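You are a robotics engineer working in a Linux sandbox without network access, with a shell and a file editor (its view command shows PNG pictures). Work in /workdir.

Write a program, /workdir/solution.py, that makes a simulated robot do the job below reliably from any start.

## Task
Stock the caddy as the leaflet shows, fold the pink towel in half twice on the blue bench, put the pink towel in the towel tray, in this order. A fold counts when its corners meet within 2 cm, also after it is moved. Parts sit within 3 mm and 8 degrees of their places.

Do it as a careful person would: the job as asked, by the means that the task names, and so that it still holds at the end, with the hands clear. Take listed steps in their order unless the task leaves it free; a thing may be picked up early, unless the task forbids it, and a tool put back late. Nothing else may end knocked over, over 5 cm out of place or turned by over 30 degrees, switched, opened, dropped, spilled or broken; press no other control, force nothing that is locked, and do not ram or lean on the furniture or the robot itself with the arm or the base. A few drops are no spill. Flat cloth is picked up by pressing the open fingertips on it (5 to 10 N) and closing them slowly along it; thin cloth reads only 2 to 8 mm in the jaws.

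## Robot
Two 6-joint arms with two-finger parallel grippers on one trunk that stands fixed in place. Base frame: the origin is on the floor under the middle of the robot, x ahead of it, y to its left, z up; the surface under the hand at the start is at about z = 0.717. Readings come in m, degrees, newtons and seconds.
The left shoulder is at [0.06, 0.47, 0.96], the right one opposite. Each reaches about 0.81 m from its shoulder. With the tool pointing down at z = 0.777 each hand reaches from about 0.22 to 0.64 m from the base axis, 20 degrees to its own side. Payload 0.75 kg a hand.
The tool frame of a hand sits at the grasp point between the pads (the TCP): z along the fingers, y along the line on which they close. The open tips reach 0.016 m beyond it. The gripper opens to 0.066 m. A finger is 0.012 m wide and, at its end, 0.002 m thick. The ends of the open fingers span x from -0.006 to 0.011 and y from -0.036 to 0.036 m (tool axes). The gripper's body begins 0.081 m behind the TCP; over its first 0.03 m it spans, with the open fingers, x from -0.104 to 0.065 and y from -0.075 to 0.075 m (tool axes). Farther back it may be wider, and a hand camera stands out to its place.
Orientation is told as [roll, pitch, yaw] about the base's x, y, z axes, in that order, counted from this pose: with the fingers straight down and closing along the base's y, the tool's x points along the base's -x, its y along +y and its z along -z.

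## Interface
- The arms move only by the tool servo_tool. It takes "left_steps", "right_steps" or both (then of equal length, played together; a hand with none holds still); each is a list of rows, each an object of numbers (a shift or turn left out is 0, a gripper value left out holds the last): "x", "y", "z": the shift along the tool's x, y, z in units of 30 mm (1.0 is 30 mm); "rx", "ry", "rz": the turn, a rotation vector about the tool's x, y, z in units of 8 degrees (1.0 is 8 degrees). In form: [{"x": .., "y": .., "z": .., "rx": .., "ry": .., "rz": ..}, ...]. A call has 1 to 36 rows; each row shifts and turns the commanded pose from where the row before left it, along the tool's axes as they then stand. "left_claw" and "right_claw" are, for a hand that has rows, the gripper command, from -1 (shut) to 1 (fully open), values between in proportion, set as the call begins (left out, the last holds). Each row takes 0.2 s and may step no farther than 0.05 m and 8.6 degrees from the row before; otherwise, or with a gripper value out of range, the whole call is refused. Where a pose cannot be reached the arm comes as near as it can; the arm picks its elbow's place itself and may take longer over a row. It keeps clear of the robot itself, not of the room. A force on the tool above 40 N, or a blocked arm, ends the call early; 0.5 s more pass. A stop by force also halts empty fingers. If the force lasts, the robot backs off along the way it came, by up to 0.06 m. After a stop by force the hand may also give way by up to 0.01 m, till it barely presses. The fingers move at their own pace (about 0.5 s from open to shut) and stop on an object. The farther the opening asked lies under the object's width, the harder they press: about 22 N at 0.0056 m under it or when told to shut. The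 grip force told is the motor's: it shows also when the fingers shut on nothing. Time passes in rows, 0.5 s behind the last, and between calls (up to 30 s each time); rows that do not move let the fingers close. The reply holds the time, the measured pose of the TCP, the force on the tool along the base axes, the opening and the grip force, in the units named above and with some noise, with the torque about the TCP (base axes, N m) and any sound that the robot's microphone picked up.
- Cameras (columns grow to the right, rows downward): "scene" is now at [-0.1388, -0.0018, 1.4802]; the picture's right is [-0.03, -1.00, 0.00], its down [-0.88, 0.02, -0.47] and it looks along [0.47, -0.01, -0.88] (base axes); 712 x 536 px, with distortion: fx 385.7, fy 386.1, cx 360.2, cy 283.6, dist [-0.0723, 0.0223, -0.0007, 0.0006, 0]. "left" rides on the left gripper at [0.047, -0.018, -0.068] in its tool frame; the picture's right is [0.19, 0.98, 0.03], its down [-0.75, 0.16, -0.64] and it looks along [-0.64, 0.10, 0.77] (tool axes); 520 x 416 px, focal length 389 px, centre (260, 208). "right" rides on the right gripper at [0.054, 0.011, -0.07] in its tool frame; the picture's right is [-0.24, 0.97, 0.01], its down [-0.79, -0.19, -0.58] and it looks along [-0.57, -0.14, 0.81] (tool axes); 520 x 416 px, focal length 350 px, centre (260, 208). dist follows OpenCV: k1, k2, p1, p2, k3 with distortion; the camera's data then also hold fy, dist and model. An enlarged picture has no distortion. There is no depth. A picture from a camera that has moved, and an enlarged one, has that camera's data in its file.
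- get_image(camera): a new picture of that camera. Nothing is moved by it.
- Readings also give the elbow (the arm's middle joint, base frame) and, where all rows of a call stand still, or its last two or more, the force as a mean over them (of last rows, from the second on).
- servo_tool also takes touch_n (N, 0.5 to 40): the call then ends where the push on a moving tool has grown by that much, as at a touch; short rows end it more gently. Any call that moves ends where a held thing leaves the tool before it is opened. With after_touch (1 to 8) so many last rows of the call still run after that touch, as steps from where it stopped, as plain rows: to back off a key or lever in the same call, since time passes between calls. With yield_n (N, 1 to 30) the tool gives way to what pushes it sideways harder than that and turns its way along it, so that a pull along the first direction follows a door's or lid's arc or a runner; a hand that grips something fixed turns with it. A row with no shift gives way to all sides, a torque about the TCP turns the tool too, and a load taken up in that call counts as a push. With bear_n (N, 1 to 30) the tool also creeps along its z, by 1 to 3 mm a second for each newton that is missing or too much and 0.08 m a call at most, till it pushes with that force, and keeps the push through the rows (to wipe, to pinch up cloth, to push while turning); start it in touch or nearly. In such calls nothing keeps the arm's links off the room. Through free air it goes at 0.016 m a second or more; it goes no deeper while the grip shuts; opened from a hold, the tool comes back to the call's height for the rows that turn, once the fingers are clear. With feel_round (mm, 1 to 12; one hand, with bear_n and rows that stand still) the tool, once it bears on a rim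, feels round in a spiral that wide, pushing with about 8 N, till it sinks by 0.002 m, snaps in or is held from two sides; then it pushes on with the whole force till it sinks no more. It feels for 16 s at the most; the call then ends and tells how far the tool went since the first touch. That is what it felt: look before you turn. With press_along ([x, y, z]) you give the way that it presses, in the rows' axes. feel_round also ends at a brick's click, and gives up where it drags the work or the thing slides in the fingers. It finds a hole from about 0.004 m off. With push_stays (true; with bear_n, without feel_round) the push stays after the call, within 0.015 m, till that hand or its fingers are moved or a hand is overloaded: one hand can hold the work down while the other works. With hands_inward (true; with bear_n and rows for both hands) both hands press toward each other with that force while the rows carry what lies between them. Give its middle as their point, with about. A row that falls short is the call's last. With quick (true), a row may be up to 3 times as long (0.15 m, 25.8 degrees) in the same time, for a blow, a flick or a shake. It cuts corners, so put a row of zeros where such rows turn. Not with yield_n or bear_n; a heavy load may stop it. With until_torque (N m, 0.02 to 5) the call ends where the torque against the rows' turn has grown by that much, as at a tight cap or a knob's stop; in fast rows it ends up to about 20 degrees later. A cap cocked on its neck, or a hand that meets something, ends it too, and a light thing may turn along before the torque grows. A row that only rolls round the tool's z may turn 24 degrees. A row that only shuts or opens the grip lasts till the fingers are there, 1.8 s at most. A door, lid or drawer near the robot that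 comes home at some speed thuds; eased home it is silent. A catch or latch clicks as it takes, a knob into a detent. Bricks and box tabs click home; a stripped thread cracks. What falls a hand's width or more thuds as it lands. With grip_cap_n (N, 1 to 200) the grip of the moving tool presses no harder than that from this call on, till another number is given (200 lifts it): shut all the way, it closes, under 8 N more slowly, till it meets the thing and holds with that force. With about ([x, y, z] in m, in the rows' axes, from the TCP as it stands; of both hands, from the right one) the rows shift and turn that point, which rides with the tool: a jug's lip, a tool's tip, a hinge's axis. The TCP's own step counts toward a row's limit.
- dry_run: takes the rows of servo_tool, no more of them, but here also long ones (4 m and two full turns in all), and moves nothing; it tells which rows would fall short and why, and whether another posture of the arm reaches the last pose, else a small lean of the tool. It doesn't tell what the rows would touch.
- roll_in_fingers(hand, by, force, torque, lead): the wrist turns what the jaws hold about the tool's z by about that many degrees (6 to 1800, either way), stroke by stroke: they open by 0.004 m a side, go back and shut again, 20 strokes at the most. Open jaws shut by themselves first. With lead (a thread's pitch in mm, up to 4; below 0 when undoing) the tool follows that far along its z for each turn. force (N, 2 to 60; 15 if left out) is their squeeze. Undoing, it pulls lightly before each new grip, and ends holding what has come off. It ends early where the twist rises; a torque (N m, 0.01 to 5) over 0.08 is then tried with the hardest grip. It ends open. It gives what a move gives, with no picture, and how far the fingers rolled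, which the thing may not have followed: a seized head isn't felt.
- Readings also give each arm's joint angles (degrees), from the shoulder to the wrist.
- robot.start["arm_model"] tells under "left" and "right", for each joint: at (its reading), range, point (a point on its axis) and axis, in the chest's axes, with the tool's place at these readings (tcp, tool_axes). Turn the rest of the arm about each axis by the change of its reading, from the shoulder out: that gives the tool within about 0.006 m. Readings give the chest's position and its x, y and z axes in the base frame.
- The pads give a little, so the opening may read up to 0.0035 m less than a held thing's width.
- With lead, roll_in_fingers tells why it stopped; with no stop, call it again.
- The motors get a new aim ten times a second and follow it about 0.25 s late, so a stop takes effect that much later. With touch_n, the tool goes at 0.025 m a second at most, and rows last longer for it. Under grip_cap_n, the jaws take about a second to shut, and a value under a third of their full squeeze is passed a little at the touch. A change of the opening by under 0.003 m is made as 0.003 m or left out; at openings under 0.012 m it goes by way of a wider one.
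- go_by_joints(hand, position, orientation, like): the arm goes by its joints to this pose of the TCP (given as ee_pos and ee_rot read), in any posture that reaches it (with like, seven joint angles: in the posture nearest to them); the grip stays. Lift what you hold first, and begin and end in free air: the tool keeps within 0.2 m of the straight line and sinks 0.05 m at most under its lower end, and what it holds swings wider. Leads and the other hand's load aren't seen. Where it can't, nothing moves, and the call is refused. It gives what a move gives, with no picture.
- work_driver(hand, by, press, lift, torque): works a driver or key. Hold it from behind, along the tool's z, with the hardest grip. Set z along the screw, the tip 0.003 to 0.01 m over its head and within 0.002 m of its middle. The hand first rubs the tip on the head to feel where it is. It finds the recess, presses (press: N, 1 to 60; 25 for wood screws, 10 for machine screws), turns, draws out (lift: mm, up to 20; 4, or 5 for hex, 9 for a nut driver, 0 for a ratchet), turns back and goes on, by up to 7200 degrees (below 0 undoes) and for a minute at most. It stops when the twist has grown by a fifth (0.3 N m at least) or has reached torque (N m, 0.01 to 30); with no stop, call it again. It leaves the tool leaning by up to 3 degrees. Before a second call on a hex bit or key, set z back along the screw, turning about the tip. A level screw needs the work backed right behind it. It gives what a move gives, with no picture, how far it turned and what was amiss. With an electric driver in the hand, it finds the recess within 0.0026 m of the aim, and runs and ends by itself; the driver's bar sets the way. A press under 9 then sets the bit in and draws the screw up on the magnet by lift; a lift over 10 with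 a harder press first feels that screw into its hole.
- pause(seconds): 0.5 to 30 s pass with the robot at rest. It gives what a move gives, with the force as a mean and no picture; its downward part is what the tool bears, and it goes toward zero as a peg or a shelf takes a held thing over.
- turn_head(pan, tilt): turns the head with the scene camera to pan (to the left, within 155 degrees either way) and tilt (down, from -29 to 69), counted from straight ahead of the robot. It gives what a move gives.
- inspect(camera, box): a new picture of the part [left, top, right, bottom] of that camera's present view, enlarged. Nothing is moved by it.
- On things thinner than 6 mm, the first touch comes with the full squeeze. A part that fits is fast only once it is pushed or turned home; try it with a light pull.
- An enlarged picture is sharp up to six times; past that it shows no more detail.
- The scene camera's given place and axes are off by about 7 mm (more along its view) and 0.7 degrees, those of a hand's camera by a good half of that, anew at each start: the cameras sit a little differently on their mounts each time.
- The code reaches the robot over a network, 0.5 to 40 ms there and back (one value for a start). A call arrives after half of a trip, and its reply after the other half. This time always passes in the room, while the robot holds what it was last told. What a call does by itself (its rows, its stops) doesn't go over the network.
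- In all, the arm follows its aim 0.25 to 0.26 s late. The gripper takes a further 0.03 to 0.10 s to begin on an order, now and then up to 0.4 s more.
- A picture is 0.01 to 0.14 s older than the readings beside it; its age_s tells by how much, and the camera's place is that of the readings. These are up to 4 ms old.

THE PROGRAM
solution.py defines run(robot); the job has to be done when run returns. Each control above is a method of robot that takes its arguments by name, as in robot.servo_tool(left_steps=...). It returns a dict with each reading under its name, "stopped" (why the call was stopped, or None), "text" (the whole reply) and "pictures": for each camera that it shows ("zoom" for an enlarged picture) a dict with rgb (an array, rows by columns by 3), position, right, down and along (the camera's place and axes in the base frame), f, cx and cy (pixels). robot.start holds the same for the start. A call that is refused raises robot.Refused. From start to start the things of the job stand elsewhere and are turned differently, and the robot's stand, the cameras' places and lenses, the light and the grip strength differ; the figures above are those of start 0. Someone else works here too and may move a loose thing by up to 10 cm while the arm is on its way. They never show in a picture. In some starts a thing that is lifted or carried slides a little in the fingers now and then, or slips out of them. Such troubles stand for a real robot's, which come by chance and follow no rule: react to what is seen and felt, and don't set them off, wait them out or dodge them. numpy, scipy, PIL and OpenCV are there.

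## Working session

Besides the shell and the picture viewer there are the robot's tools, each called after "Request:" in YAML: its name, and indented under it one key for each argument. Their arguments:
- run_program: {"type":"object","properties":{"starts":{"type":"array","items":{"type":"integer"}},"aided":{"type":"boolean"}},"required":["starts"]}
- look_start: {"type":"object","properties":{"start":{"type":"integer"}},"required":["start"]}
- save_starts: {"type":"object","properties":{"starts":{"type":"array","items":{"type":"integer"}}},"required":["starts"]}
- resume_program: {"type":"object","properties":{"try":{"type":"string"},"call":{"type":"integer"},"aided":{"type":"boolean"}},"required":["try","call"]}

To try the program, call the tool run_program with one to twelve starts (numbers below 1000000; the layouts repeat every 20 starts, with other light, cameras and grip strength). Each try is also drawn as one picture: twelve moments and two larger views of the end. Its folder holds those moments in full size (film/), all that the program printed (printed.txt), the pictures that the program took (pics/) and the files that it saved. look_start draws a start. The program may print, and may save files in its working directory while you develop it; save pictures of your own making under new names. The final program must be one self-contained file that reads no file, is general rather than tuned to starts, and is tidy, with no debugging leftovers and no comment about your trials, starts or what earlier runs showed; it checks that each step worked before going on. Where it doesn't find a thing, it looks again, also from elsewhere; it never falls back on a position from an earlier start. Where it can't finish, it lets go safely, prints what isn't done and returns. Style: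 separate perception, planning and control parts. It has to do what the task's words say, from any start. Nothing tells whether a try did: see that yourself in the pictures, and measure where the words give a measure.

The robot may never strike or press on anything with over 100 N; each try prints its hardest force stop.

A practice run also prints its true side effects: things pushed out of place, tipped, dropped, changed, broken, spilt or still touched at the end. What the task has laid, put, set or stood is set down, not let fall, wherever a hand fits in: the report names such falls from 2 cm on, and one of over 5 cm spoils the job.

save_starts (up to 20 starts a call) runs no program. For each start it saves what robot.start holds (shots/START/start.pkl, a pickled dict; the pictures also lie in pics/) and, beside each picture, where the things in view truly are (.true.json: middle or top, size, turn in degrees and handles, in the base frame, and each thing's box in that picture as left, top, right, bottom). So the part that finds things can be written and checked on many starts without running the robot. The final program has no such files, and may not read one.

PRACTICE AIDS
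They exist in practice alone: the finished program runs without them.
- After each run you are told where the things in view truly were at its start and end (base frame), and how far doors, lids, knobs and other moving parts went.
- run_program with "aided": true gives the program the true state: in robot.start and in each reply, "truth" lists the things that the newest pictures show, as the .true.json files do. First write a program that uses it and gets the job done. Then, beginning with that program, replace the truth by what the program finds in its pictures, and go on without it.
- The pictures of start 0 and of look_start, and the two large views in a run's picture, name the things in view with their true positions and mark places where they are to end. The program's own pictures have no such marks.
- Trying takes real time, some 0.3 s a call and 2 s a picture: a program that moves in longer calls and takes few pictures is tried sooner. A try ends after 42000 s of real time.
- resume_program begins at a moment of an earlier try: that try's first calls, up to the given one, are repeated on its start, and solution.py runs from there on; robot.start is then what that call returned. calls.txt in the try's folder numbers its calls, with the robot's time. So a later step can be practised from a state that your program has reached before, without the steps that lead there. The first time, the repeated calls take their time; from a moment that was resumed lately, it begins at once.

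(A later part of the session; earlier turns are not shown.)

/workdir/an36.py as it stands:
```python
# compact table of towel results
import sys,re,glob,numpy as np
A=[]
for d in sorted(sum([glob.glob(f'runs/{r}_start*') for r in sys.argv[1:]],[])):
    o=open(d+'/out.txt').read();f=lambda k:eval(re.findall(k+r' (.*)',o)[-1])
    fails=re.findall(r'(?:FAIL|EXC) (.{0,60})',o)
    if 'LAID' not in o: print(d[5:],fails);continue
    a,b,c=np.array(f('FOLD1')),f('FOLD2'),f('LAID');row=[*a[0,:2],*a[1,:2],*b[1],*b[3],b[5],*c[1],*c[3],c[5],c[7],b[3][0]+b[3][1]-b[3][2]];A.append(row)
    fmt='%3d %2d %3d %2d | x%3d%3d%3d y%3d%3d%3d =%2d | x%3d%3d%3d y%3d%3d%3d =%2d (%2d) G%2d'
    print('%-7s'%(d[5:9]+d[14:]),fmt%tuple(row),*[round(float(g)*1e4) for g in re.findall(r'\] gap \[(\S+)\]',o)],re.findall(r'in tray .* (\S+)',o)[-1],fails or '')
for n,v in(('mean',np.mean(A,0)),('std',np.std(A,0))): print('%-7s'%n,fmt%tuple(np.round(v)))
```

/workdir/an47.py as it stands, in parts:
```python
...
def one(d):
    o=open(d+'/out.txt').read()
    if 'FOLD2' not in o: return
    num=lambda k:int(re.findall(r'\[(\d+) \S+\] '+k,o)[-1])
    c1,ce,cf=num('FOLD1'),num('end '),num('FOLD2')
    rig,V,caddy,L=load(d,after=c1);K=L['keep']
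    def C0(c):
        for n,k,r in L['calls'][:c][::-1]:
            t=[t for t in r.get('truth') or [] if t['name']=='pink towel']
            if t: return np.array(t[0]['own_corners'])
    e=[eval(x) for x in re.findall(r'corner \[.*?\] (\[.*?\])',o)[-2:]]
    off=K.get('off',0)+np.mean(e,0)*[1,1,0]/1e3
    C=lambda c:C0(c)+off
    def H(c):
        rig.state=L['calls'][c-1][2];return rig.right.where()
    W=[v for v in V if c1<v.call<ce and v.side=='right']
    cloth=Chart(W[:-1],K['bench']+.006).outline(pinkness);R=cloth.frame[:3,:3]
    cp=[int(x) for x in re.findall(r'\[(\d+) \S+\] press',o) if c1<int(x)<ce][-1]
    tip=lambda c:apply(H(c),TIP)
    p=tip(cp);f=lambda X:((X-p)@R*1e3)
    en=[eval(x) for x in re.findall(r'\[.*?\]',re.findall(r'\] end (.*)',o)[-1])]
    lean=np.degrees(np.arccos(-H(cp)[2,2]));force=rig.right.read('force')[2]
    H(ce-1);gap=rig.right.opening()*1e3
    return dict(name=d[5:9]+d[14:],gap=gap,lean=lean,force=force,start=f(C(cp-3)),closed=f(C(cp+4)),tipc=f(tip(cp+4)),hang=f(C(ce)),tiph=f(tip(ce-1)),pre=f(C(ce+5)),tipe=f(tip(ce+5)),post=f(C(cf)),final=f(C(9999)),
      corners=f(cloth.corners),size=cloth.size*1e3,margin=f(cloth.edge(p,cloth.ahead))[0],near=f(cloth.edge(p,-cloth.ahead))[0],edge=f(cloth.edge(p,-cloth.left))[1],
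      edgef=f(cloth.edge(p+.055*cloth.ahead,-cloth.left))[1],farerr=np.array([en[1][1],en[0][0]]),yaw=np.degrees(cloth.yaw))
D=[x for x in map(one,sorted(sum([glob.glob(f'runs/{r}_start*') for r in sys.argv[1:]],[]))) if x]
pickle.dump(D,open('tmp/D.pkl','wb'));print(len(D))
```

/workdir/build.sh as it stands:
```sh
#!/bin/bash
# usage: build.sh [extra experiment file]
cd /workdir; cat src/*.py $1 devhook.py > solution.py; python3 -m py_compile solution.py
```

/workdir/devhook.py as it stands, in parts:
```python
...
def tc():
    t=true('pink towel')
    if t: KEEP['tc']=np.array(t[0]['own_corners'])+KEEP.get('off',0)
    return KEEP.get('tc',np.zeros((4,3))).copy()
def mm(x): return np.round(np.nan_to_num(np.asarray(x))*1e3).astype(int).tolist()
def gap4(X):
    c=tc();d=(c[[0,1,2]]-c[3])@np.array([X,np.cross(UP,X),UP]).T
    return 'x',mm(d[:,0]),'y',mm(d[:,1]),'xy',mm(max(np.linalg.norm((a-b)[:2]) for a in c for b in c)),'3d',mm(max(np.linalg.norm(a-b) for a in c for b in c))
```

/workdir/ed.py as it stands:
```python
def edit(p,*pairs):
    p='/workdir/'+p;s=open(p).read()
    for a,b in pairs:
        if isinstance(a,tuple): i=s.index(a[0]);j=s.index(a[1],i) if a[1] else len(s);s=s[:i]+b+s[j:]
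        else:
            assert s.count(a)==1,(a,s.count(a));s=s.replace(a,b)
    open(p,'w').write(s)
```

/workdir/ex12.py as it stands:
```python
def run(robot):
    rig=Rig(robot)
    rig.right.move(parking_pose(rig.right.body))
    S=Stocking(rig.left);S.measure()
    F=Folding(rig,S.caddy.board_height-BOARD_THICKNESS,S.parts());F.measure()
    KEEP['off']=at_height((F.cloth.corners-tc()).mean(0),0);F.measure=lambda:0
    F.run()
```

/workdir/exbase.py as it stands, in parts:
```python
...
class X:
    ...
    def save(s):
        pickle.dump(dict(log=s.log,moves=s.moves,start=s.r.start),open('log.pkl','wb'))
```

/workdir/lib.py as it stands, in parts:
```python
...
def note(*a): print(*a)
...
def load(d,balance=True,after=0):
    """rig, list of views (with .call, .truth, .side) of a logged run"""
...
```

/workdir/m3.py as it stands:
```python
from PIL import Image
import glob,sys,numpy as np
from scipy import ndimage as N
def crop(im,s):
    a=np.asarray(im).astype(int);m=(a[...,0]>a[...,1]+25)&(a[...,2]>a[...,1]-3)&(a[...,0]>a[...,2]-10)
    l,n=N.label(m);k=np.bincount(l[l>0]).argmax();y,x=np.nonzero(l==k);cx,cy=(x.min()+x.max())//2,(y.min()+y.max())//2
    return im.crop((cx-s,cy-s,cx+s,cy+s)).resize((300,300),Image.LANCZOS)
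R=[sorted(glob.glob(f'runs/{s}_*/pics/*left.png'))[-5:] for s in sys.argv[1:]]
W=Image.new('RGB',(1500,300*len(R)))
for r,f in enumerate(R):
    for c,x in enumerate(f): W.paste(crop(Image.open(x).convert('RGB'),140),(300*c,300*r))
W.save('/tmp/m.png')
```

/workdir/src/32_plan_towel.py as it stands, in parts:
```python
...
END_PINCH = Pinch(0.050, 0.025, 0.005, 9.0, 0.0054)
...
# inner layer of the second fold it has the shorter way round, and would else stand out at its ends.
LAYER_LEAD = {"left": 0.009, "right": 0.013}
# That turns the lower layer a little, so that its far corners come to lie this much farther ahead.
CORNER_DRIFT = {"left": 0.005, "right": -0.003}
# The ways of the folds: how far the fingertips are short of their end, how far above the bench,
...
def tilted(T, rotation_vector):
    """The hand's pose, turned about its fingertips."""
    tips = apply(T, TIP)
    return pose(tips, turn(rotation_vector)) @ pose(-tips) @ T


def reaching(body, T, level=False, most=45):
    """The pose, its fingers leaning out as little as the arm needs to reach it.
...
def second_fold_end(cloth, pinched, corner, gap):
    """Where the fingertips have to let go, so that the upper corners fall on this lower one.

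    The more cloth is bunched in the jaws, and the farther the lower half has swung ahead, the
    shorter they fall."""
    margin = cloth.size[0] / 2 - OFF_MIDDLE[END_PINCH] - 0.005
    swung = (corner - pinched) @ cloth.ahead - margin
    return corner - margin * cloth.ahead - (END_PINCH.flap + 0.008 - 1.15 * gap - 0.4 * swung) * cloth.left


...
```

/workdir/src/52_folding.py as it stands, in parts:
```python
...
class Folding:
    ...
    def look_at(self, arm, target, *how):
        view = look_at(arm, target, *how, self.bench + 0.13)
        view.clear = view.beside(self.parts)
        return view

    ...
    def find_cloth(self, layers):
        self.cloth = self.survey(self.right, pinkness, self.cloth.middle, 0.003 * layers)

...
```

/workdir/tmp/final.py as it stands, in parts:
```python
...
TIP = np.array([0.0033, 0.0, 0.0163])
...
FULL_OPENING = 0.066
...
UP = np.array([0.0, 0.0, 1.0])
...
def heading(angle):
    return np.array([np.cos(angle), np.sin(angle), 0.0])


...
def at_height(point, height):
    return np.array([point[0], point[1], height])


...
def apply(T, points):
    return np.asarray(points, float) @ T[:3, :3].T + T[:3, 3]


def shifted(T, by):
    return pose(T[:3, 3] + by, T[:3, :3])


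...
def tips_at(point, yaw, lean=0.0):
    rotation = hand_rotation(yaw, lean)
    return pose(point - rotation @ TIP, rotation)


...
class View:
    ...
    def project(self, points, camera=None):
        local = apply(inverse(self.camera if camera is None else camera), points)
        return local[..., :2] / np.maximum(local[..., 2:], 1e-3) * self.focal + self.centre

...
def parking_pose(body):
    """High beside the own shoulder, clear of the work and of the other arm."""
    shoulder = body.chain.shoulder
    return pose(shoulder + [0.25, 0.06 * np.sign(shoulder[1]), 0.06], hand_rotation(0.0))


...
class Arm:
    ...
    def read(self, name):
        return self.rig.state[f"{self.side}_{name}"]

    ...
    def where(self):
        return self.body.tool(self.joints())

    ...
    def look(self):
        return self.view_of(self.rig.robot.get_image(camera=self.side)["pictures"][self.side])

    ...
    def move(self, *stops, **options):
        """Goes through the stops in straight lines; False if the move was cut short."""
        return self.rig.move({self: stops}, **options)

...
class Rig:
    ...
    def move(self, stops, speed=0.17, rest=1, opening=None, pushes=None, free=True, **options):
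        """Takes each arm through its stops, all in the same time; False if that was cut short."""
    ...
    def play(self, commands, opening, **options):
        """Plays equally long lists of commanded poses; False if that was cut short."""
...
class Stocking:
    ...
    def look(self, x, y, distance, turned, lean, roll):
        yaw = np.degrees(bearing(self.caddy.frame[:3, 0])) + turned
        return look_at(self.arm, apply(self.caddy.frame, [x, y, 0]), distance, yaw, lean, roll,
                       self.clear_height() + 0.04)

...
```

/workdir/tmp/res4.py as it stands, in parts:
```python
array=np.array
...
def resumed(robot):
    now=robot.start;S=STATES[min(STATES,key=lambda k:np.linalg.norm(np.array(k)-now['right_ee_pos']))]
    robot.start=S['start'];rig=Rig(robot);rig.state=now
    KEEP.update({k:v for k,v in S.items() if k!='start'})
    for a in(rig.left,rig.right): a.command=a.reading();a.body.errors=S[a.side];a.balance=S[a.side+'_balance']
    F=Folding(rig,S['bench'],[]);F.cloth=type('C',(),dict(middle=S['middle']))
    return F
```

View /tmp/m.png

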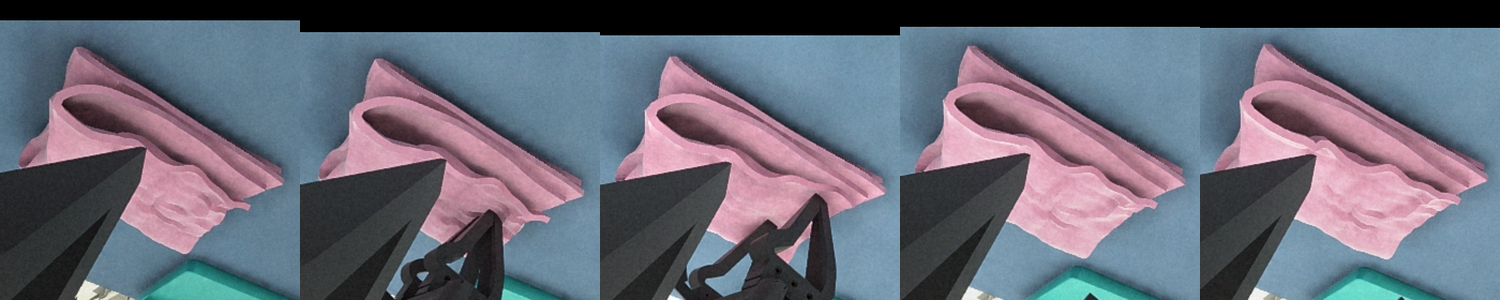

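```bash
cd /workdir && cat > ex20.py <<'EOF'

def smooth(F,inset=.062,side=.025,force=4.,height=.017,roll=.07,film=False,lead=1.3):
    arm,cloth=F.right,F.cloth
    corner=at_height(tc()[3],F.bench)
    hand=tilted(tips_at(corner-inset*cloth.left-side*cloth.ahead+UP*height,cloth.yaw),roll*cloth.ahead)
    sweep=FULL_OPENING/2*cloth.left
    hand=shifted(reaching(arm.body,shifted(hand,sweep),level=True),-sweep)
    for h,speed in((.05,.12),(.022,.06),(.014,.03)): arm.move(shifted(hand,UP*h),speed=speed,opening=.013)
    f0=arm.read('force')[2]
    F.rig.move({arm:[hand]},.03,rest=2,pushes={arm:force})
    st=lambda:(arm.read('force')[2],mm((apply(arm.where(),TIP)-apply(hand,TIP))@cloth.frame[:3,:3]),gap4(cloth.ahead)[3],mm((tc()[3]-c0)@cloth.frame[:3,:2]))
    c0=tc()[3];note('down',f0,*st())
    pressing=arm.command
    for w in(.026,.039,.052,.066):
        F.rig.play({arm:[shifted(pressing,lead*(w-.013)/2*cloth.left)]},w)
    note(*st())
    if film: F.left.look()
    arm.move(shifted(arm.where(),UP*.02),shifted(hand,sweep+UP*.08),speed=.05)
    note('SMOOTH',gap4(cloth.ahead))
    if film: F.left.look()
def run(robot):
    F=resumed(robot);F.left.move(parking_pose(F.left.body));F.find_cloth(4);note('BEFORE',gap4(F.cloth.ahead))
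    F.look_at(F.left,F.cloth.middle,.3,-100,15,0)
    smooth(F,inset=.09,side=.025,film=True)
    smooth(F,inset=.06,side=.018,film=True)
EOF
./build.sh "tmp/res4.py ex20.py"
```

```text
(no output)
```

Request:
resume_program:
  try: "068_start1030"
  call: 114
  aided: true

```text
start 1030: the program ran to its end; ended at 241 s after 29 calls; force stops 0; side effects: none; picture: runs/070_start1030/film.png
truly, at the start (base frame, m): mouthwash beaker middle [0.431, 0.282, 0.764], turned -89.0 degrees; polish tub middle [0.447, 0.37, 0.75], turned 130.0 degrees; brushing timer middle [0.362, 0.453, 0.763], turned 148.0 degrees; microbrush tube middle [0.357, 0.41, 0.76], turned -146.0 degrees; mixing pot middle [0.256, 0.431, 0.747], turned 135.0 degrees; mixing pot middle [0.288, 0.29, 0.747], turned 65.0 degrees; varnish bottle middle [0.321, 0.364, 0.758], turned 122.0 degrees; varnish bottle middle [0.281, 0.329, 0.758], turned -166.0 degrees; floss dispenser middle [0.391, 0.444, 0.751], turned -107.0 degrees; pink towel middle [0.462, 0.03, 0.724], its own corners [[0.304, 0.185, 0.724], [0.308, -0.117, 0.726], [0.612, -0.119, 0.724], [0.608, 0.183, 0.724]], 100% lying open; blue bench top [0.587, 0.028, 0.721], turned -89.0 degrees; towel tray top [0.587, -0.275, 0.725], turned -85.0 degrees; hygiene set-up board middle [0.435, 0.36, 0.725], turned -89.0 degrees; hygiene caddy middle [0.548, 0.362, 0.741], turned -89.0 degrees
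truly, at the end (base frame, m): mouthwash beaker middle [0.431, 0.282, 0.764], turned -89.0 degrees; polish tub middle [0.447, 0.37, 0.75], turned 130.0 degrees; brushing timer middle [0.362, 0.453, 0.763], turned 148.0 degrees; microbrush tube middle [0.357, 0.41, 0.76], turned -146.0 degrees; mixing pot middle [0.256, 0.431, 0.747], turned 135.0 degrees; mixing pot middle [0.288, 0.29, 0.747], turned 65.0 degrees; varnish bottle middle [0.321, 0.364, 0.758], turned 122.0 degrees; varnish bottle middle [0.281, 0.329, 0.758], turned -166.0 degrees; floss dispenser middle [0.391, 0.444, 0.751], turned -107.0 degrees; pink towel middle [0.375, -0.031, 0.734], its own corners [[0.449, 0.043, 0.73], [0.442, 0.033, 0.736], [0.439, 0.026, 0.742], [0.444, 0.043, 0.724]], 27% lying open; blue bench top [0.587, 0.028, 0.721], turned -89.0 degrees; hygiene set-up board middle [0.435, 0.36, 0.725], turned -89.0 degrees; towel tray middle [0.587, -0.275, 0.731], turned -85.0 degrees; hygiene caddy middle [0.548, 0.362, 0.741], turned -89.0 degrees; caddy leaflet middle [0.786, 0.137, 0.858], turned -86.0 degrees
```

Request:
resume_program:
  try: "068_start1027"
  call: 120
  aided: true

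```text
start 1027: the program ran to its end; ended at 255 s after 29 calls; force stops 0; side effects: none; picture: runs/071_start1027/film.png
truly, at the start (base frame, m): mouthwash beaker middle [0.442, 0.254, 0.77], turned -86.0 degrees; polish tub middle [0.337, 0.395, 0.754], turned -143.0 degrees; brushing timer middle [0.446, 0.329, 0.768], turned 151.0 degrees; microbrush tube middle [0.442, 0.458, 0.765], turned 55.0 degrees; mixing pot middle [0.274, 0.42, 0.751], turned 132.0 degrees; mixing pot middle [0.291, 0.243, 0.751], turned 178.0 degrees; varnish bottle middle [0.342, 0.342, 0.763], turned -178.0 degrees; varnish bottle middle [0.372, 0.249, 0.763], turned -86.0 degrees; floss dispenser middle [0.409, 0.392, 0.756], turned -143.0 degrees; pink towel middle [0.484, 0.011, 0.727], its own corners [[0.319, 0.158, 0.727], [0.337, -0.144, 0.728], [0.64, -0.132, 0.727], [0.622, 0.17, 0.727]], 100% lying open; blue bench top [0.608, 0.014, 0.724], turned -86.0 degrees; towel tray top [0.557, -0.295, 0.728], turned -66.0 degrees; hygiene set-up board middle [0.442, 0.339, 0.728], turned -86.0 degrees; hygiene caddy middle [0.552, 0.346, 0.745], turned -86.0 degrees; towel tray middle [0.557, -0.295, 0.734], turned -66.0 degrees
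truly, at the end (base frame, m): mouthwash beaker middle [0.442, 0.254, 0.77], turned -86.0 degrees; polish tub middle [0.337, 0.395, 0.754], turned -143.0 degrees; brushing timer middle [0.446, 0.329, 0.768], turned 151.0 degrees; microbrush tube middle [0.442, 0.458, 0.765], turned 55.0 degrees; mixing pot middle [0.274, 0.42, 0.751], turned 132.0 degrees; mixing pot middle [0.291, 0.243, 0.751], turned 178.0 degrees; varnish bottle middle [0.342, 0.342, 0.763], turned -178.0 degrees; varnish bottle middle [0.372, 0.249, 0.763], turned -86.0 degrees; floss dispenser middle [0.409, 0.392, 0.756], turned -143.0 degrees; pink towel middle [0.413, -0.026, 0.737], its own corners [[0.486, 0.048, 0.733], [0.479, 0.042, 0.739], [0.478, 0.025, 0.744], [0.483, 0.05, 0.727]], 27% lying open; blue bench top [0.608, 0.014, 0.724], turned -86.0 degrees; towel tray top [0.557, -0.295, 0.728], turned -66.0 degrees; hygiene set-up board middle [0.442, 0.339, 0.728], turned -86.0 degrees; hygiene caddy middle [0.552, 0.346, 0.745], turned -86.0 degrees; caddy leaflet middle [0.778, 0.094, 0.848], turned -88.0 degrees; towel tray middle [0.557, -0.295, 0.734], turned -66.0 degrees
```

Request:
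resume_program:
  try: "067_start1012"
  call: 112
  aided: true

```text
start 1012: the program ran to its end; ended at 246 s after 29 calls; force stops 0; side effects: none; picture: runs/072_start1012/film.png
truly, at the start (base frame, m): mouthwash beaker middle [0.45, 0.199, 0.756], turned -89.0 degrees; polish tub middle [0.441, 0.383, 0.74], turned 134.0 degrees; brushing timer middle [0.407, 0.274, 0.755], turned 62.0 degrees; microbrush tube middle [0.35, 0.375, 0.752], turned -81.0 degrees; mixing pot middle [0.297, 0.303, 0.737], turned 12.0 degrees; mixing pot middle [0.335, 0.212, 0.737], turned -79.0 degrees; varnish bottle middle [0.349, 0.298, 0.75], turned -125.0 degrees; varnish bottle middle [0.383, 0.198, 0.75], turned -89.0 degrees; floss dispenser middle [0.459, 0.295, 0.742], turned -85.0 degrees; pink towel middle [0.482, -0.05, 0.713], its own corners [[0.323, 0.104, 0.713], [0.329, -0.198, 0.714], [0.632, -0.199, 0.713], [0.627, 0.104, 0.713]], 100% lying open; blue bench top [0.607, -0.052, 0.71], turned -89.0 degrees; towel tray top [0.501, -0.331, 0.714], turned -90.0 degrees; hygiene set-up board middle [0.453, 0.279, 0.714], turned -89.0 degrees; hygiene caddy middle [0.559, 0.282, 0.731], turned -89.0 degrees
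truly, at the end (base frame, m): mouthwash beaker middle [0.45, 0.199, 0.756], turned -89.0 degrees; polish tub middle [0.441, 0.383, 0.74], turned 134.0 degrees; brushing timer middle [0.407, 0.274, 0.755], turned 62.0 degrees; microbrush tube middle [0.35, 0.375, 0.752], turned -81.0 degrees; mixing pot middle [0.297, 0.303, 0.737], turned 12.0 degrees; mixing pot middle [0.335, 0.212, 0.737], turned -79.0 degrees; varnish bottle middle [0.349, 0.298, 0.75], turned -125.0 degrees; varnish bottle middle [0.383, 0.198, 0.75], turned -89.0 degrees; floss dispenser middle [0.459, 0.295, 0.742], turned -85.0 degrees; pink towel middle [0.412, -0.085, 0.722], its own corners [[0.484, -0.011, 0.718], [0.491, -0.02, 0.724], [0.483, -0.054, 0.73], [0.487, -0.021, 0.713]], 28% lying open; blue bench top [0.607, -0.052, 0.71], turned -89.0 degrees; towel tray top [0.501, -0.331, 0.714], turned -90.0 degrees; towel tray middle [0.501, -0.331, 0.721], turned -90.0 degrees; hygiene set-up board middle [0.453, 0.279, 0.714], turned -89.0 degrees; caddy leaflet middle [0.801, 0.004, 0.852], turned -84.0 degrees; hygiene caddy middle [0.559, 0.282, 0.731], turned -89.0 degrees
```

Request:
resume_program:
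  try: "068_start1024"
  call: 119
  aided: true

```text
start 1024: the program ran to its end; ended at 242 s after 29 calls; force stops 0; side effects: none; picture: runs/073_start1024/film.png
truly, at the start (base frame, m): mouthwash beaker middle [0.44, 0.184, 0.765], turned -96.0 degrees; polish tub middle [0.46, 0.372, 0.75], turned 46.0 degrees; brushing timer middle [0.395, 0.36, 0.764], turned 150.0 degrees; microbrush tube middle [0.34, 0.351, 0.761], turned 172.0 degrees; mixing pot middle [0.355, 0.394, 0.747], turned -106.0 degrees; mixing pot middle [0.326, 0.201, 0.747], turned -118.0 degrees; varnish bottle middle [0.388, 0.286, 0.759], turned -133.0 degrees; varnish bottle middle [0.374, 0.191, 0.759], turned -96.0 degrees; floss dispenser middle [0.452, 0.304, 0.752], turned 127.0 degrees; pink towel middle [0.442, -0.06, 0.724], its own corners [[0.303, 0.113, 0.724], [0.272, -0.188, 0.725], [0.573, -0.225, 0.724], [0.605, 0.075, 0.724]], 100% lying open; blue bench top [0.566, -0.077, 0.721], turned -96.0 degrees; towel tray top [0.444, -0.396, 0.725], turned -92.0 degrees; hygiene set-up board middle [0.454, 0.271, 0.725], turned -96.0 degrees; hygiene caddy middle [0.559, 0.261, 0.741], turned -96.0 degrees; towel tray middle [0.444, -0.396, 0.731], turned -92.0 degrees; caddy leaflet middle [0.74, -0.134, 0.849], turned -103.0 degrees
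truly, at the end (base frame, m): mouthwash beaker middle [0.44, 0.184, 0.765], turned -96.0 degrees; polish tub middle [0.46, 0.372, 0.75], turned 46.0 degrees; brushing timer middle [0.395, 0.36, 0.764], turned 150.0 degrees; microbrush tube middle [0.34, 0.351, 0.761], turned 172.0 degrees; mixing pot middle [0.355, 0.394, 0.747], turned -106.0 degrees; mixing pot middle [0.326, 0.201, 0.747], turned -118.0 degrees; varnish bottle middle [0.388, 0.286, 0.759], turned -133.0 degrees; varnish bottle middle [0.374, 0.191, 0.759], turned -96.0 degrees; floss dispenser middle [0.452, 0.304, 0.752], turned 127.0 degrees; pink towel middle [0.364, -0.081, 0.735], its own corners [[0.443, -0.02, 0.729], [0.442, -0.01, 0.735], [0.446, -0.029, 0.742], [0.44, -0.024, 0.724]], 29% lying open; blue bench top [0.566, -0.077, 0.721], turned -96.0 degrees; towel tray top [0.444, -0.396, 0.725], turned -92.0 degrees; hygiene set-up board middle [0.454, 0.271, 0.725], turned -96.0 degrees; caddy leaflet middle [0.74, -0.134, 0.849], turned -103.0 degrees; hygiene caddy middle [0.559, 0.261, 0.741], turned -96.0 degrees; towel tray middle [0.444, -0.396, 0.731], turned -92.0 degrees
```

```bash
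cd /workdir; for d in $(ls -d runs/* | tail -4); do echo $d; grep -v "survey\|wall" $d/out.txt | cut -d']' -f2- | cut -c1-200; done; python3 m3.py 070 071 072 073
```

```text
runs/070_start1030
 BEFORE ('x', [5, -2, -5], 'y', [-1, -9, -23], 'xy', 25, '3d', 30)
 down 1.4 2.2 [-2, -1, -3] [-1, -9, -23] [0, 0]
 3.8 [2, 25, -4] [-1, -10, -20] [1, 11]
 SMOOTH ('x', [5, -1, -4], 'y', [-1, -9, -19], 'xy', 21, '3d', 27)
 down 1.8 3.7 [-2, -2, -3] [-1, -10, -21] [0, 0]
 4.9 [5, 27, -2] [-1, -10, -18] [5, 6]
 !! None {'right hand out of reach, approached as far as the arm can': 'row 4 (row 4: the arm would meet the other arm; short by 0.008 m and 0.0 degrees)'}
 SMOOTH ('x', [5, -1, -4], 'y', [0, -10, -17], 'xy', 20, '3d', 25)
runs/071_start1027
 BEFORE ('x', [2, -8, -10], 'y', [-3, -7, -25], 'xy', 27, '3d', 32)
 down 0.6 4.1 [-4, -1, -4] [-3, -7, -26] [0, 0]
 5.5 [4, 25, -3] [-3, -8, -24] [8, 3]
 !! None {'right hand out of reach, approached as far as the arm can': 'row 10 (row 10: the arm would meet the other arm; short by 0.009 m and 0.0 degrees)'}
 SMOOTH ('x', [2, -6, -9], 'y', [-3, -8, -24], 'xy', 26, '3d', 31)
 !! None {'right hand out of reach, approached as far as the arm can': 'row 1 (row 1: the arm would meet the other arm; short by 0.007 m and 6.0 degrees)'}
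 !! None {'right hand out of reach, approached as far as the arm can': 'row 1 (row 1: the arm would meet the other arm; short by 0.005 m and 4.0 degrees)'}
 down 1.3 2 [-10, -1, 0] [-2, -7, -25] [0, 0]
 4.4 [-7, 28, -2] [-2, -8, -25] [0, 12]
 !! None {'right hand out of reach, approached as far as the arm can': 'row 7 (row 7: the arm would meet the other arm; short by 0.008 m and 0.0 degrees)'}
 SMOOTH ('x', [3, -4, -5], 'y', [-2, -8, -25], 'xy', 25, '3d', 31)
runs/072_start1012
 BEFORE ('x', [-4, -1, -7], 'y', [9, 0, -41], 'xy', 50, '3d', 51)
 down 1.1 3.9 [0, 1, -2] [8, -1, -43] [0, 0]
 2.8 [5, 31, 0] [8, -1, -33] [1, 11]
 SMOOTH ('x', [-5, 3, 1], 'y', [8, 0, -33], 'xy', 42, '3d', 43)
 down 1.3 5.1 [-2, -1, -2] [9, -2, -35] [0, 0]
 6.4 [-1, 27, -3] [10, 1, -34] [2, 1]
 !! None {'right hand out of reach, approached as far as the arm can': 'row 7 (row 7: the arm would meet the other arm; short by 0.004 m and 0.0 degrees)'}
 SMOOTH ('x', [-4, 4, 0], 'y', [10, 1, -33], 'xy', 43, '3d', 45)
runs/073_start1024
 BEFORE ('x', [2, -1, 3], 'y', [4, 15, -1], 'xy', 16, '3d', 21)
 down 0.8 2.1 [-3, -3, -4] [4, 14, -4] [0, 0]
 3.5 [2, 28, -3] [4, 13, -5] [5, 5]
 SMOOTH ('x', [3, 0, 7], 'y', [4, 14, -4], 'xy', 19, '3d', 21)
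 down -0.1 2.9 [-2, -2, -4] [4, 13, -6] [0, 0]
 3.9 [-2, 28, -5] [5, 14, -3] [-3, 15]
 SMOOTH ('x', [3, 0, 7], 'y', [4, 14, -4], 'xy', 19, '3d', 21)
```

View /tmp/m.png

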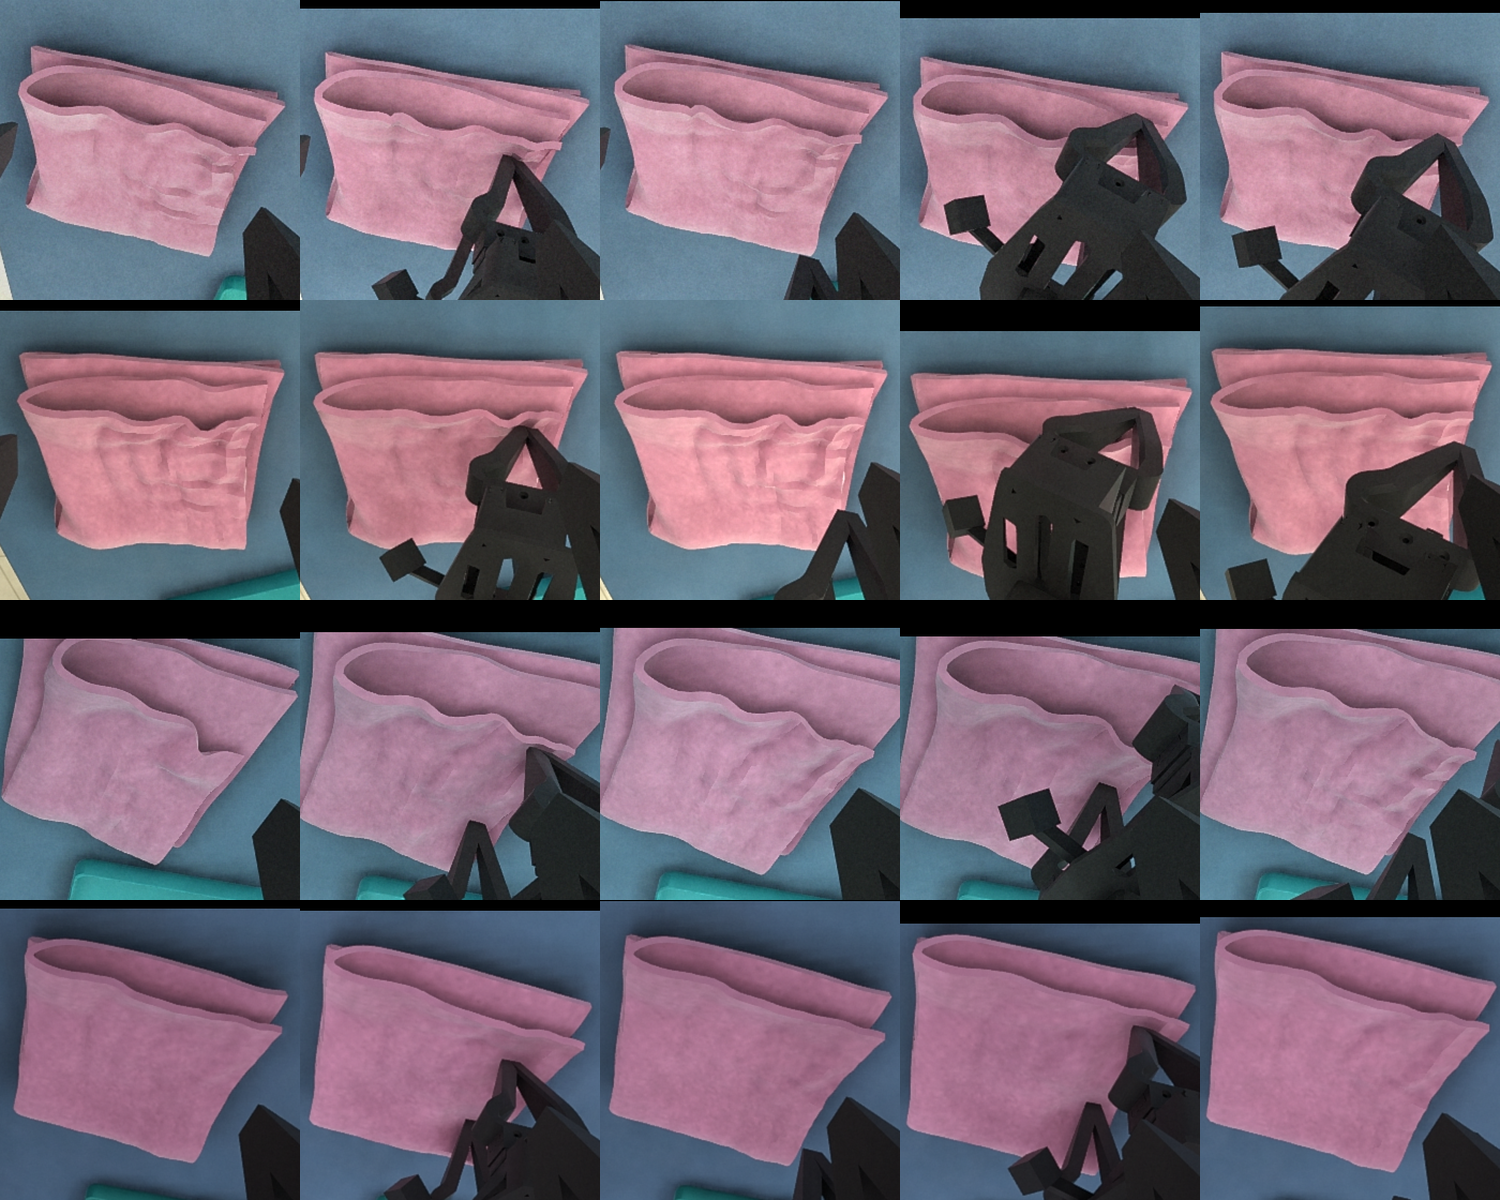

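```bash
cd /workdir && cat > m4.py <<'EOF'
# rectified strip after fold 1 and bundle after fold 2, contrast-enhanced
import sys,re,glob,lib;from lib import *
lib.note=lambda *a:0
from PIL import Image,ImageDraw
def rect(v,mid,yaw,hx,hy):
    x,y=np.meshgrid(np.arange(hx,-hx,-.001),np.arange(hy,-hy,-.001),indexing='ij')
    P=mid+x[...,None]*heading(yaw)+y[...,None]*heading(yaw+np.pi/2);px=v.project(P.reshape(-1,3)).reshape(*x.shape,2).astype(np.float32)
    g=cv2.remap(np.float32(v.rgb),px[...,0],px[...,1],cv2.INTER_LINEAR);m=g[...,0]>g[...,1]+15;g=cv2.GaussianBlur(g.sum(-1),(0,0),1)
    return np.uint8(np.clip(140+500*(g/np.median(g[m])-1),0,255)*m)
T=[]
for d in sorted(sum([glob.glob(f'runs/{r}_start*') for r in sys.argv[1:]],[])):
    o=open(d+'/out.txt').read()
    if 'FOLD2' not in o: continue
    ims=[];rig,V,caddy,L=load(d,after=int(re.findall(r'\[(\d+) \S+\] FOLD1',o)[-1]))
    for key,hy in(('FOLD1',.165),('FOLD2',.088)):
        n=int(re.findall(r'\[(\d+) \S+\] '+key,o)[-1]);m=re.findall(r'survey \d+ (\[.*?\]) \[.*?\] (\S+)',o[o.rindex(key):])[0]
        c=[rect(v,np.array(eval(m[0]))/1e3,np.radians(float(m[1])),.088,hy) for v in V if n<v.call<n+7 and v.side=='right']
        ims.append(max(c,key=lambda i:(i>0).sum()))
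    im=Image.fromarray(np.hstack(ims)).convert('RGB');f=eval(re.findall('FOLD2 (.*)',o)[-1]);ImageDraw.Draw(im).text((200,165),d[5:]+' y'+str(f[3]),fill=(255,255,0));T.append(im)
w,h=T[0].size;W=Image.new('RGB',(3*w,h*((len(T)+2)//3)))
for i,im in enumerate(T): W.paste(im,(w*(i%3),h*(i//3)))
W.save('/tmp/m.png')
EOF
python3 m4.py 065 068
```

```text
(no output)
```

View /tmp/m.png

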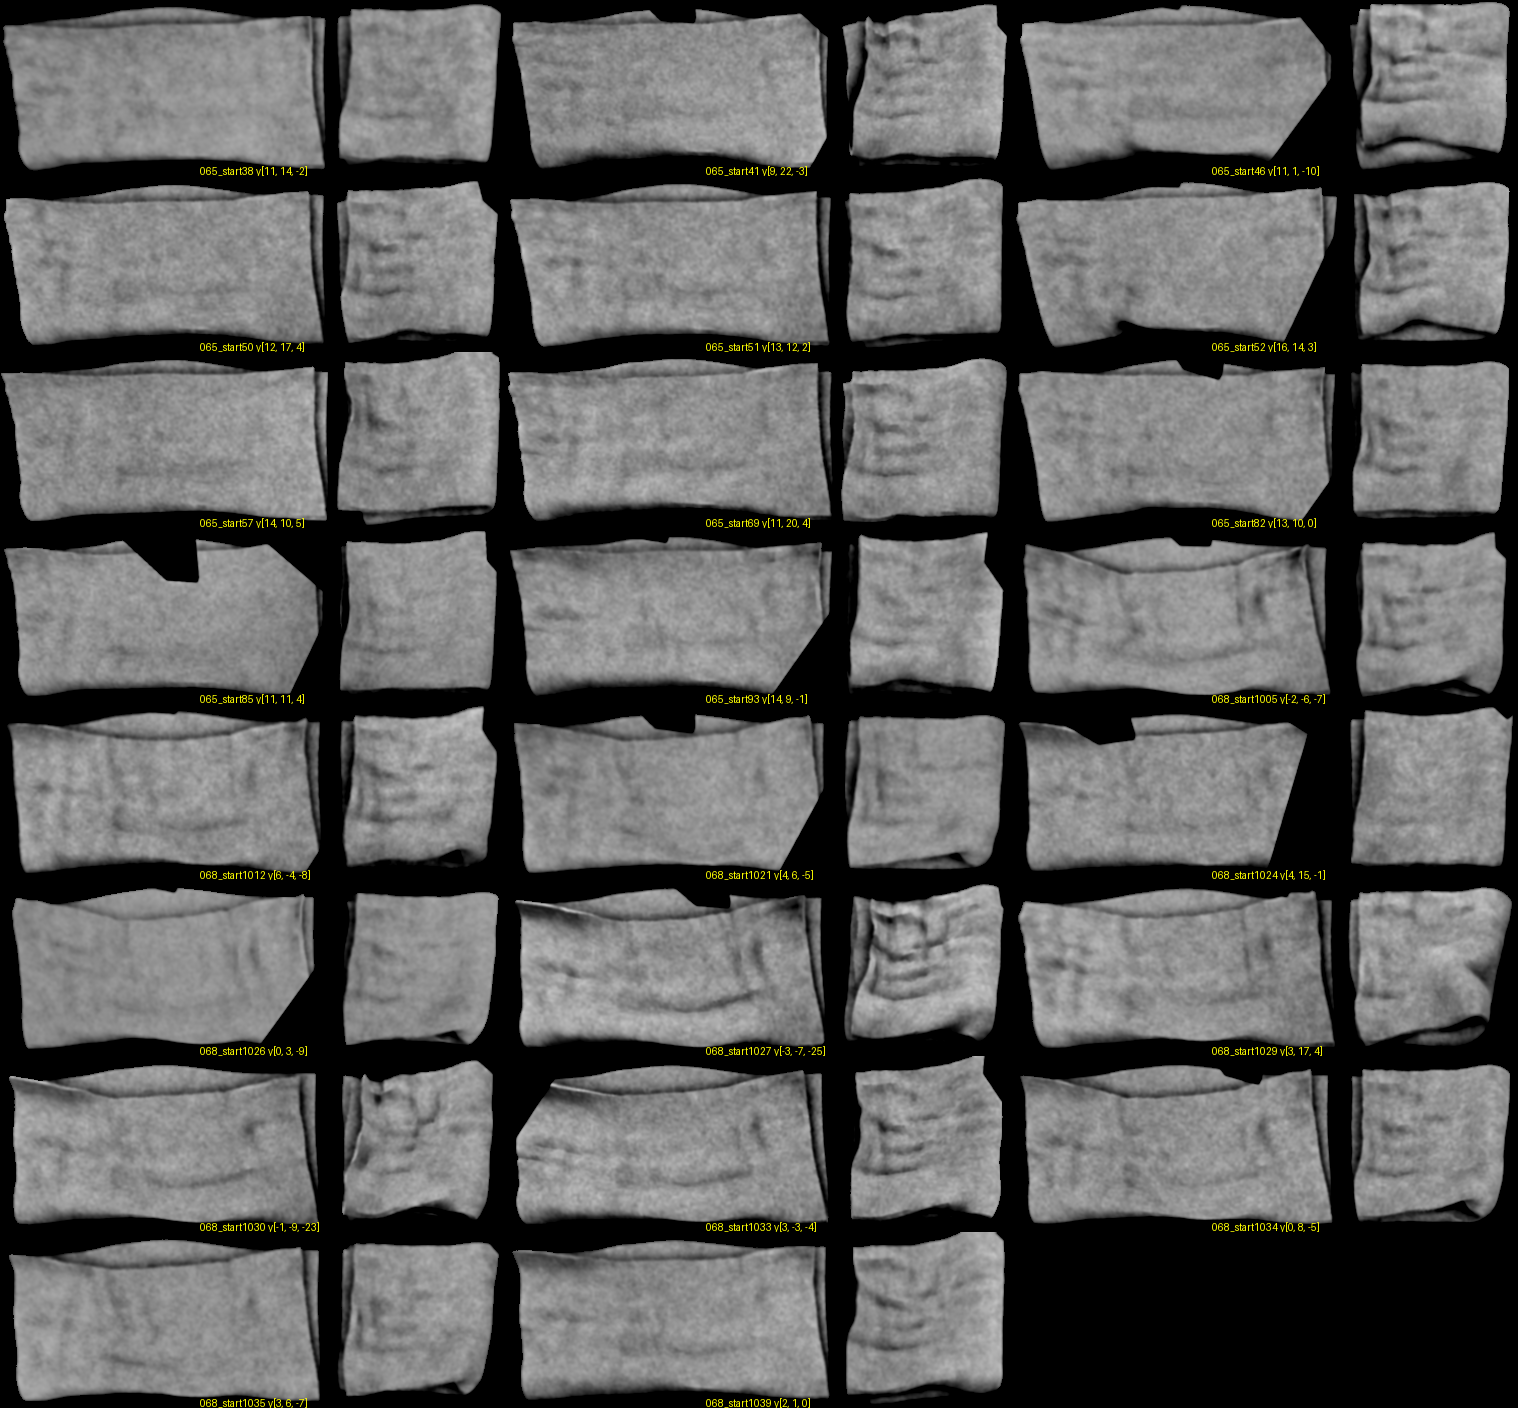

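```bash
cd /workdir && for r in 053 055 056; do python3 an36.py $r | cut -c1-110; done; ls runs/055_start*/ | head -12 | tr '\n' ' '; for r in 053 055 056 065; do f=$(ls runs/${r}_start*/*.py 2>/dev/null | head -1); [ -n "$f" ] && grep -h "^OFF_MIDDLE\|^LAYER_LEAD\|^END_PINCH\|^SECOND_FOLD_WAY\|^END_CREEP\|^CORNER_DRIFT" $f; done
```

```text
053_40    0 14   5 14 | x  1 -5 -4 y 13 16  8 =17 | x  1 -4 -1 y  6 10  1 =10 (17) G21 95 92 -19 
053_42   -3  9   6  8 | x  0  2 -1 y  7  5 -8 =15 | x  3  8  6 y  6  2-11 =17 (23) G20 118 95 -25 
053_43   -3 16   5 15 | x -1  8  2 y 15 14 -1 =16 | x -2  9 11 y  6  9 -9 =19 (23) G30 69 84 -37 
053_44    0 15  11 15 | x  3  6 -4 y 13 12  2 =14 | x  0  3 -2 y  6 10 -3 =14 (18) G23 66 88 -7 
053_45   -2 16  15 15 | x -2 -3-14 y 14 14  8 =16 | x  4  7 -1 y  3  3 -9 =13 (21) G20 73 83 -25 
053_47    2 13   9 12 | x  3  7  0 y 10  6 -1 =11 | x  3  9  7 y  5  3 -5 =11 (19) G17 120 88 -24 
053_48   -1 14  10 19 | x  0  2 -6 y 12 17 12 =17 | x  0  4  1 y  3  8 -3 =12 (18) G17 67 86 -32 
053_49   -3 12  11 15 | x -2 -3 -9 y 11 16  2 =16 | x -3 -1 -5 y -1  4 -9 =13 (21) G25 76 84 -27 
053_56    1 14   4 13 | x  4 10  2 y 13  6  5 =14 | x  5  9  5 y  5 -1 -5 =10 (18) G14 65 86 -6 
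053_59    1 19  11 23 | x  2  6  0 y 17 15  5 =17 | x  5 13  9 y 10  7 -5 =16 (22) G27 67 86 -12 
mean     -1 14   9 15 | x  1  3 -3 y 12 12  3 =15 | x  2  6  3 y  5  6 -6 =14 (20) G21
std       2  3   3  4 | x  2  5  5 y  3  4  5 = 2 | x  3  5  5 y  3  4  3 = 3 ( 2) G 5
055_60   -6 15   0 16 | x -6-18-12 y 15 24 12 =30 | x -3-12 -3 y  6 15 -2 =19 (22) G27 65 97 -28 
055_61   -1 10  -3 15 | x  2 -5 -4 y  8 12 -3 =15 | x  5 -2  0 y  3  7 -7 =14 (21) G23 115 92 -28 
055_63    3 12   3 17 | x  4  0  0 y 12  7  3 =12 | x  4  2  6 y  2  0 -6 = 8 (19) G16 67 96 -41 
055_64   -1 11   1 16 | x -1-15-12 y  9 21  6 =25 | x -2-11 -7 y  4 22  8 =24 (25) G24 65 89 -19 
055_66   -4 15   4 17 | x -3-13-15 y 13 14  6 =19 | x -1 -8 -6 y  8  8 -1 =11 (19) G21 125 92 -29 
055_70    0 11   0 13 | x  1 -4 -7 y  9 12  2 =12 | x  2 -1  1 y  4  2-11 =15 (20) G19 66 86 -27 
055_71    0 14  -3 14 | x  1 -5  0 y 13 23 11 =24 | x -1 -8  0 y  9 23 11 =24 (26) G25 70 89 -13 
055_72   -7 14   2 14 | x -8-17-14 y 12 17  3 =24 | x -4-10 -5 y  7 14 -2 =17 (20) G26 56 85 -26 
055_73    0 13  -2 20 | x  0 -2 -1 y 10  8  2 =10 | x -2 -2  6 y  6  6 -6 =14 (19) G16 64 83 -26 
055_74   -5 13   6 16 | x -3 -6-11 y 11 16  8 =17 | x -1 -2 -2 y  6 11 -2 =12 (25) G19 68 86 -32 
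055_75   -1 14   0 16 | x  2 -3  2 y 12 15  3 =15 | x  3  1  7 y  5  8 -8 =17 (21) G24 70 86 -37 
055_77    1 11  -3 10 | x  2 -6 -2 y 10 24 11 =25 | x  1 -7  1 y  4 20  5 =21 (23) G23 101 115 -20 
mean     -2 13   0 15 | x -1 -8 -6 y 11 16  5 =19 | x  0 -5  0 y  5 11 -2 =16 (22) G22
std       3  2   3  2 | x  3  6  6 y  2  6  4 = 6 | x  3  5  5 y  2  7  6 = 5 ( 2) G 4
056_62    2 13   1  9 | x  2 -7 -2 y 11 12 -8 =20 | x  4 -1  2 y  6 10 -3 =14 (18) G31 66 123 -35 
056_65   -3 11   2 17 | x -3-10-11 y  9  6  2 =12 | x  1 -3 -2 y -3 -7-14 =14 (22) G13 125 92 -24 
056_67   -1 11   0 13 | x  0  0  0 y 10  1 -7 =17 | x  1  4  8 y  5 -2-11 =18 (21) G18 73 89 -22 
056_68   -5 11   0 11 | x -5 -2  2 y 10  9 -3 =14 | x -3 -4  5 y  3  0-13 =18 (24) G22 66 103 -37 
056_76   -2 13  -1 11 | x -3 -8 -2 y 13 15 -4 =20 | x -2 -5  0 y  6  7 -8 =15 (19) G32 60 86 -24 
056_78   -1 13  -1 16 | x -1 -8 -3 y 11 14  1 =16 | x  0 -4  0 y  3  7 -5 =13 (19) G24 66 91 -20 
056_80   -3 11  -2 14 | x -3 -7 -3 y 10 14 -3 =17 | x -1 -2  3 y  6  9 -8 =17 (20) G27 66 88 -29 
056_81    3 12   0 11 | x  5  4  6 y 10  7-10 =20 | x  6  8 12 y  5  6-11 =17 (25) G27 68 85 -24 
056_83   -2 14  -2 15 | x -1 -4  1 y 13 15 -2 =17 | x  0  1  8 y  6  9 -9 =20 (24) G30 58 84 -36 
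056_84    0 14   5 18 | x  2  0  0 y 12  7 -3 =16 | x  3  5  7 y  7  4 -9 =16 (21) G22 117 84 -24 
056_91   -5 10   3 13 | x -3  2  0 y  9  4 -6 =16 | x -3  5  9 y  5  3-10 =18 (25) G19 66 88 -35 
056_97   -3 19  -1 17 | x -3 -4  2 y 15 12  5 =15 | x  2  1  8 y  3 -2-13 =17 (25) G22 59 91 -21 
mean     -2 13   0 14 | x -1 -4 -1 y 11 10 -3 =17 | x  1  0  5 y  4  4-10 =16 (22) G24
std       2  2   2  3 | x  3  4  4 y  2  4  4 = 2 | x  3  4  4 y  3  5  3 = 2 ( 2) G 5
runs/055_start60/: calls.txt film film.png log.pkl out.txt pics printed.txt solution.py  runs/055_start61/: calls.txt END_PINCH = Pinch(0.050, 0.025, 0.005, 9.0, 0.0054)
LAYER_LEAD = {"left": 0.018, "right": 0.009}
CORNER_DRIFT = {"left": 0.003, "right": -0.002}
SECOND_FOLD_WAY = ((0.105, 0.13, -0.5), (0.06, 0.082, -0.6), (0.016, 0.047, -0.35), (0.002, 0.034), (0.0, 0.028))
END_PINCH = Pinch(0.050, 0.025, 0.005, 9.0, 0.0054)
LAYER_LEAD = {"left": 0.018, "right": 0.009}
CORNER_DRIFT = {"left": 0.003, "right": -0.0055}
END_CREEP = 0.0065
SECOND_FOLD_WAY = ((0.105, 0.13, -0.5), (0.06, 0.082, -0.6), (0.016, 0.047, -0.35), (0.002, 0.034), (0.0, 0.028))
END_PINCH = Pinch(0.050, 0.025, 0.005, 9.0, 0.0054)
LAYER_LEAD = {"left": 0.018, "right": 0.009}
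CORNER_DRIFT = {"left": 0.003, "right": -0.0055}
END_CREEP = 0.003
SECOND_FOLD_WAY = ((0.105, 0.13, -0.5), (0.06, 0.082, -0.6), (0.02, 0.047, -0.35), (0.011, 0.034), (0.01, 0.028))
END_PINCH = Pinch(0.050, 0.025, 0.005, 9.0, 0.0054)
OFF_MIDDLE = {END_PINCH: 0.003, SPINE_PINCH: 0.009}
LAYER_LEAD = {"left": 0.0195, "right": 0.0115}
CORNER_DRIFT = {"left": 0.003, "right": -0.0055}
END_CREEP = 0.004
SECOND_FOLD_WAY = ((0.105, 0.13, -0.5), (0.06, 0.082, -0.6), (0.013, 0.047, -0.35), (0.002, 0.034), (0.0, 0.028))
```

```bash
cd /workdir && cat > /tmp/e.py <<'EOF'
from ed import edit
edit('src/32_plan_towel.py',
('LAYER_LEAD = {"left": 0.009, "right": 0.013}','LAYER_LEAD = {"left": 0.0145, "right": 0.0115}'),
('CORNER_DRIFT = {"left": 0.005, "right": -0.003}','CORNER_DRIFT = {"left": 0.004, "right": 0.0}'),
('OFF_MIDDLE[END_PINCH] - 0.005','OFF_MIDDLE[END_PINCH] - 0.004'),
('END_PINCH.flap + 0.008','END_PINCH.flap + 0.007'))
EOF
PYTHONPATH=. python3 /tmp/e.py && ./build.sh ex12.py
```

```text
(no output)
```

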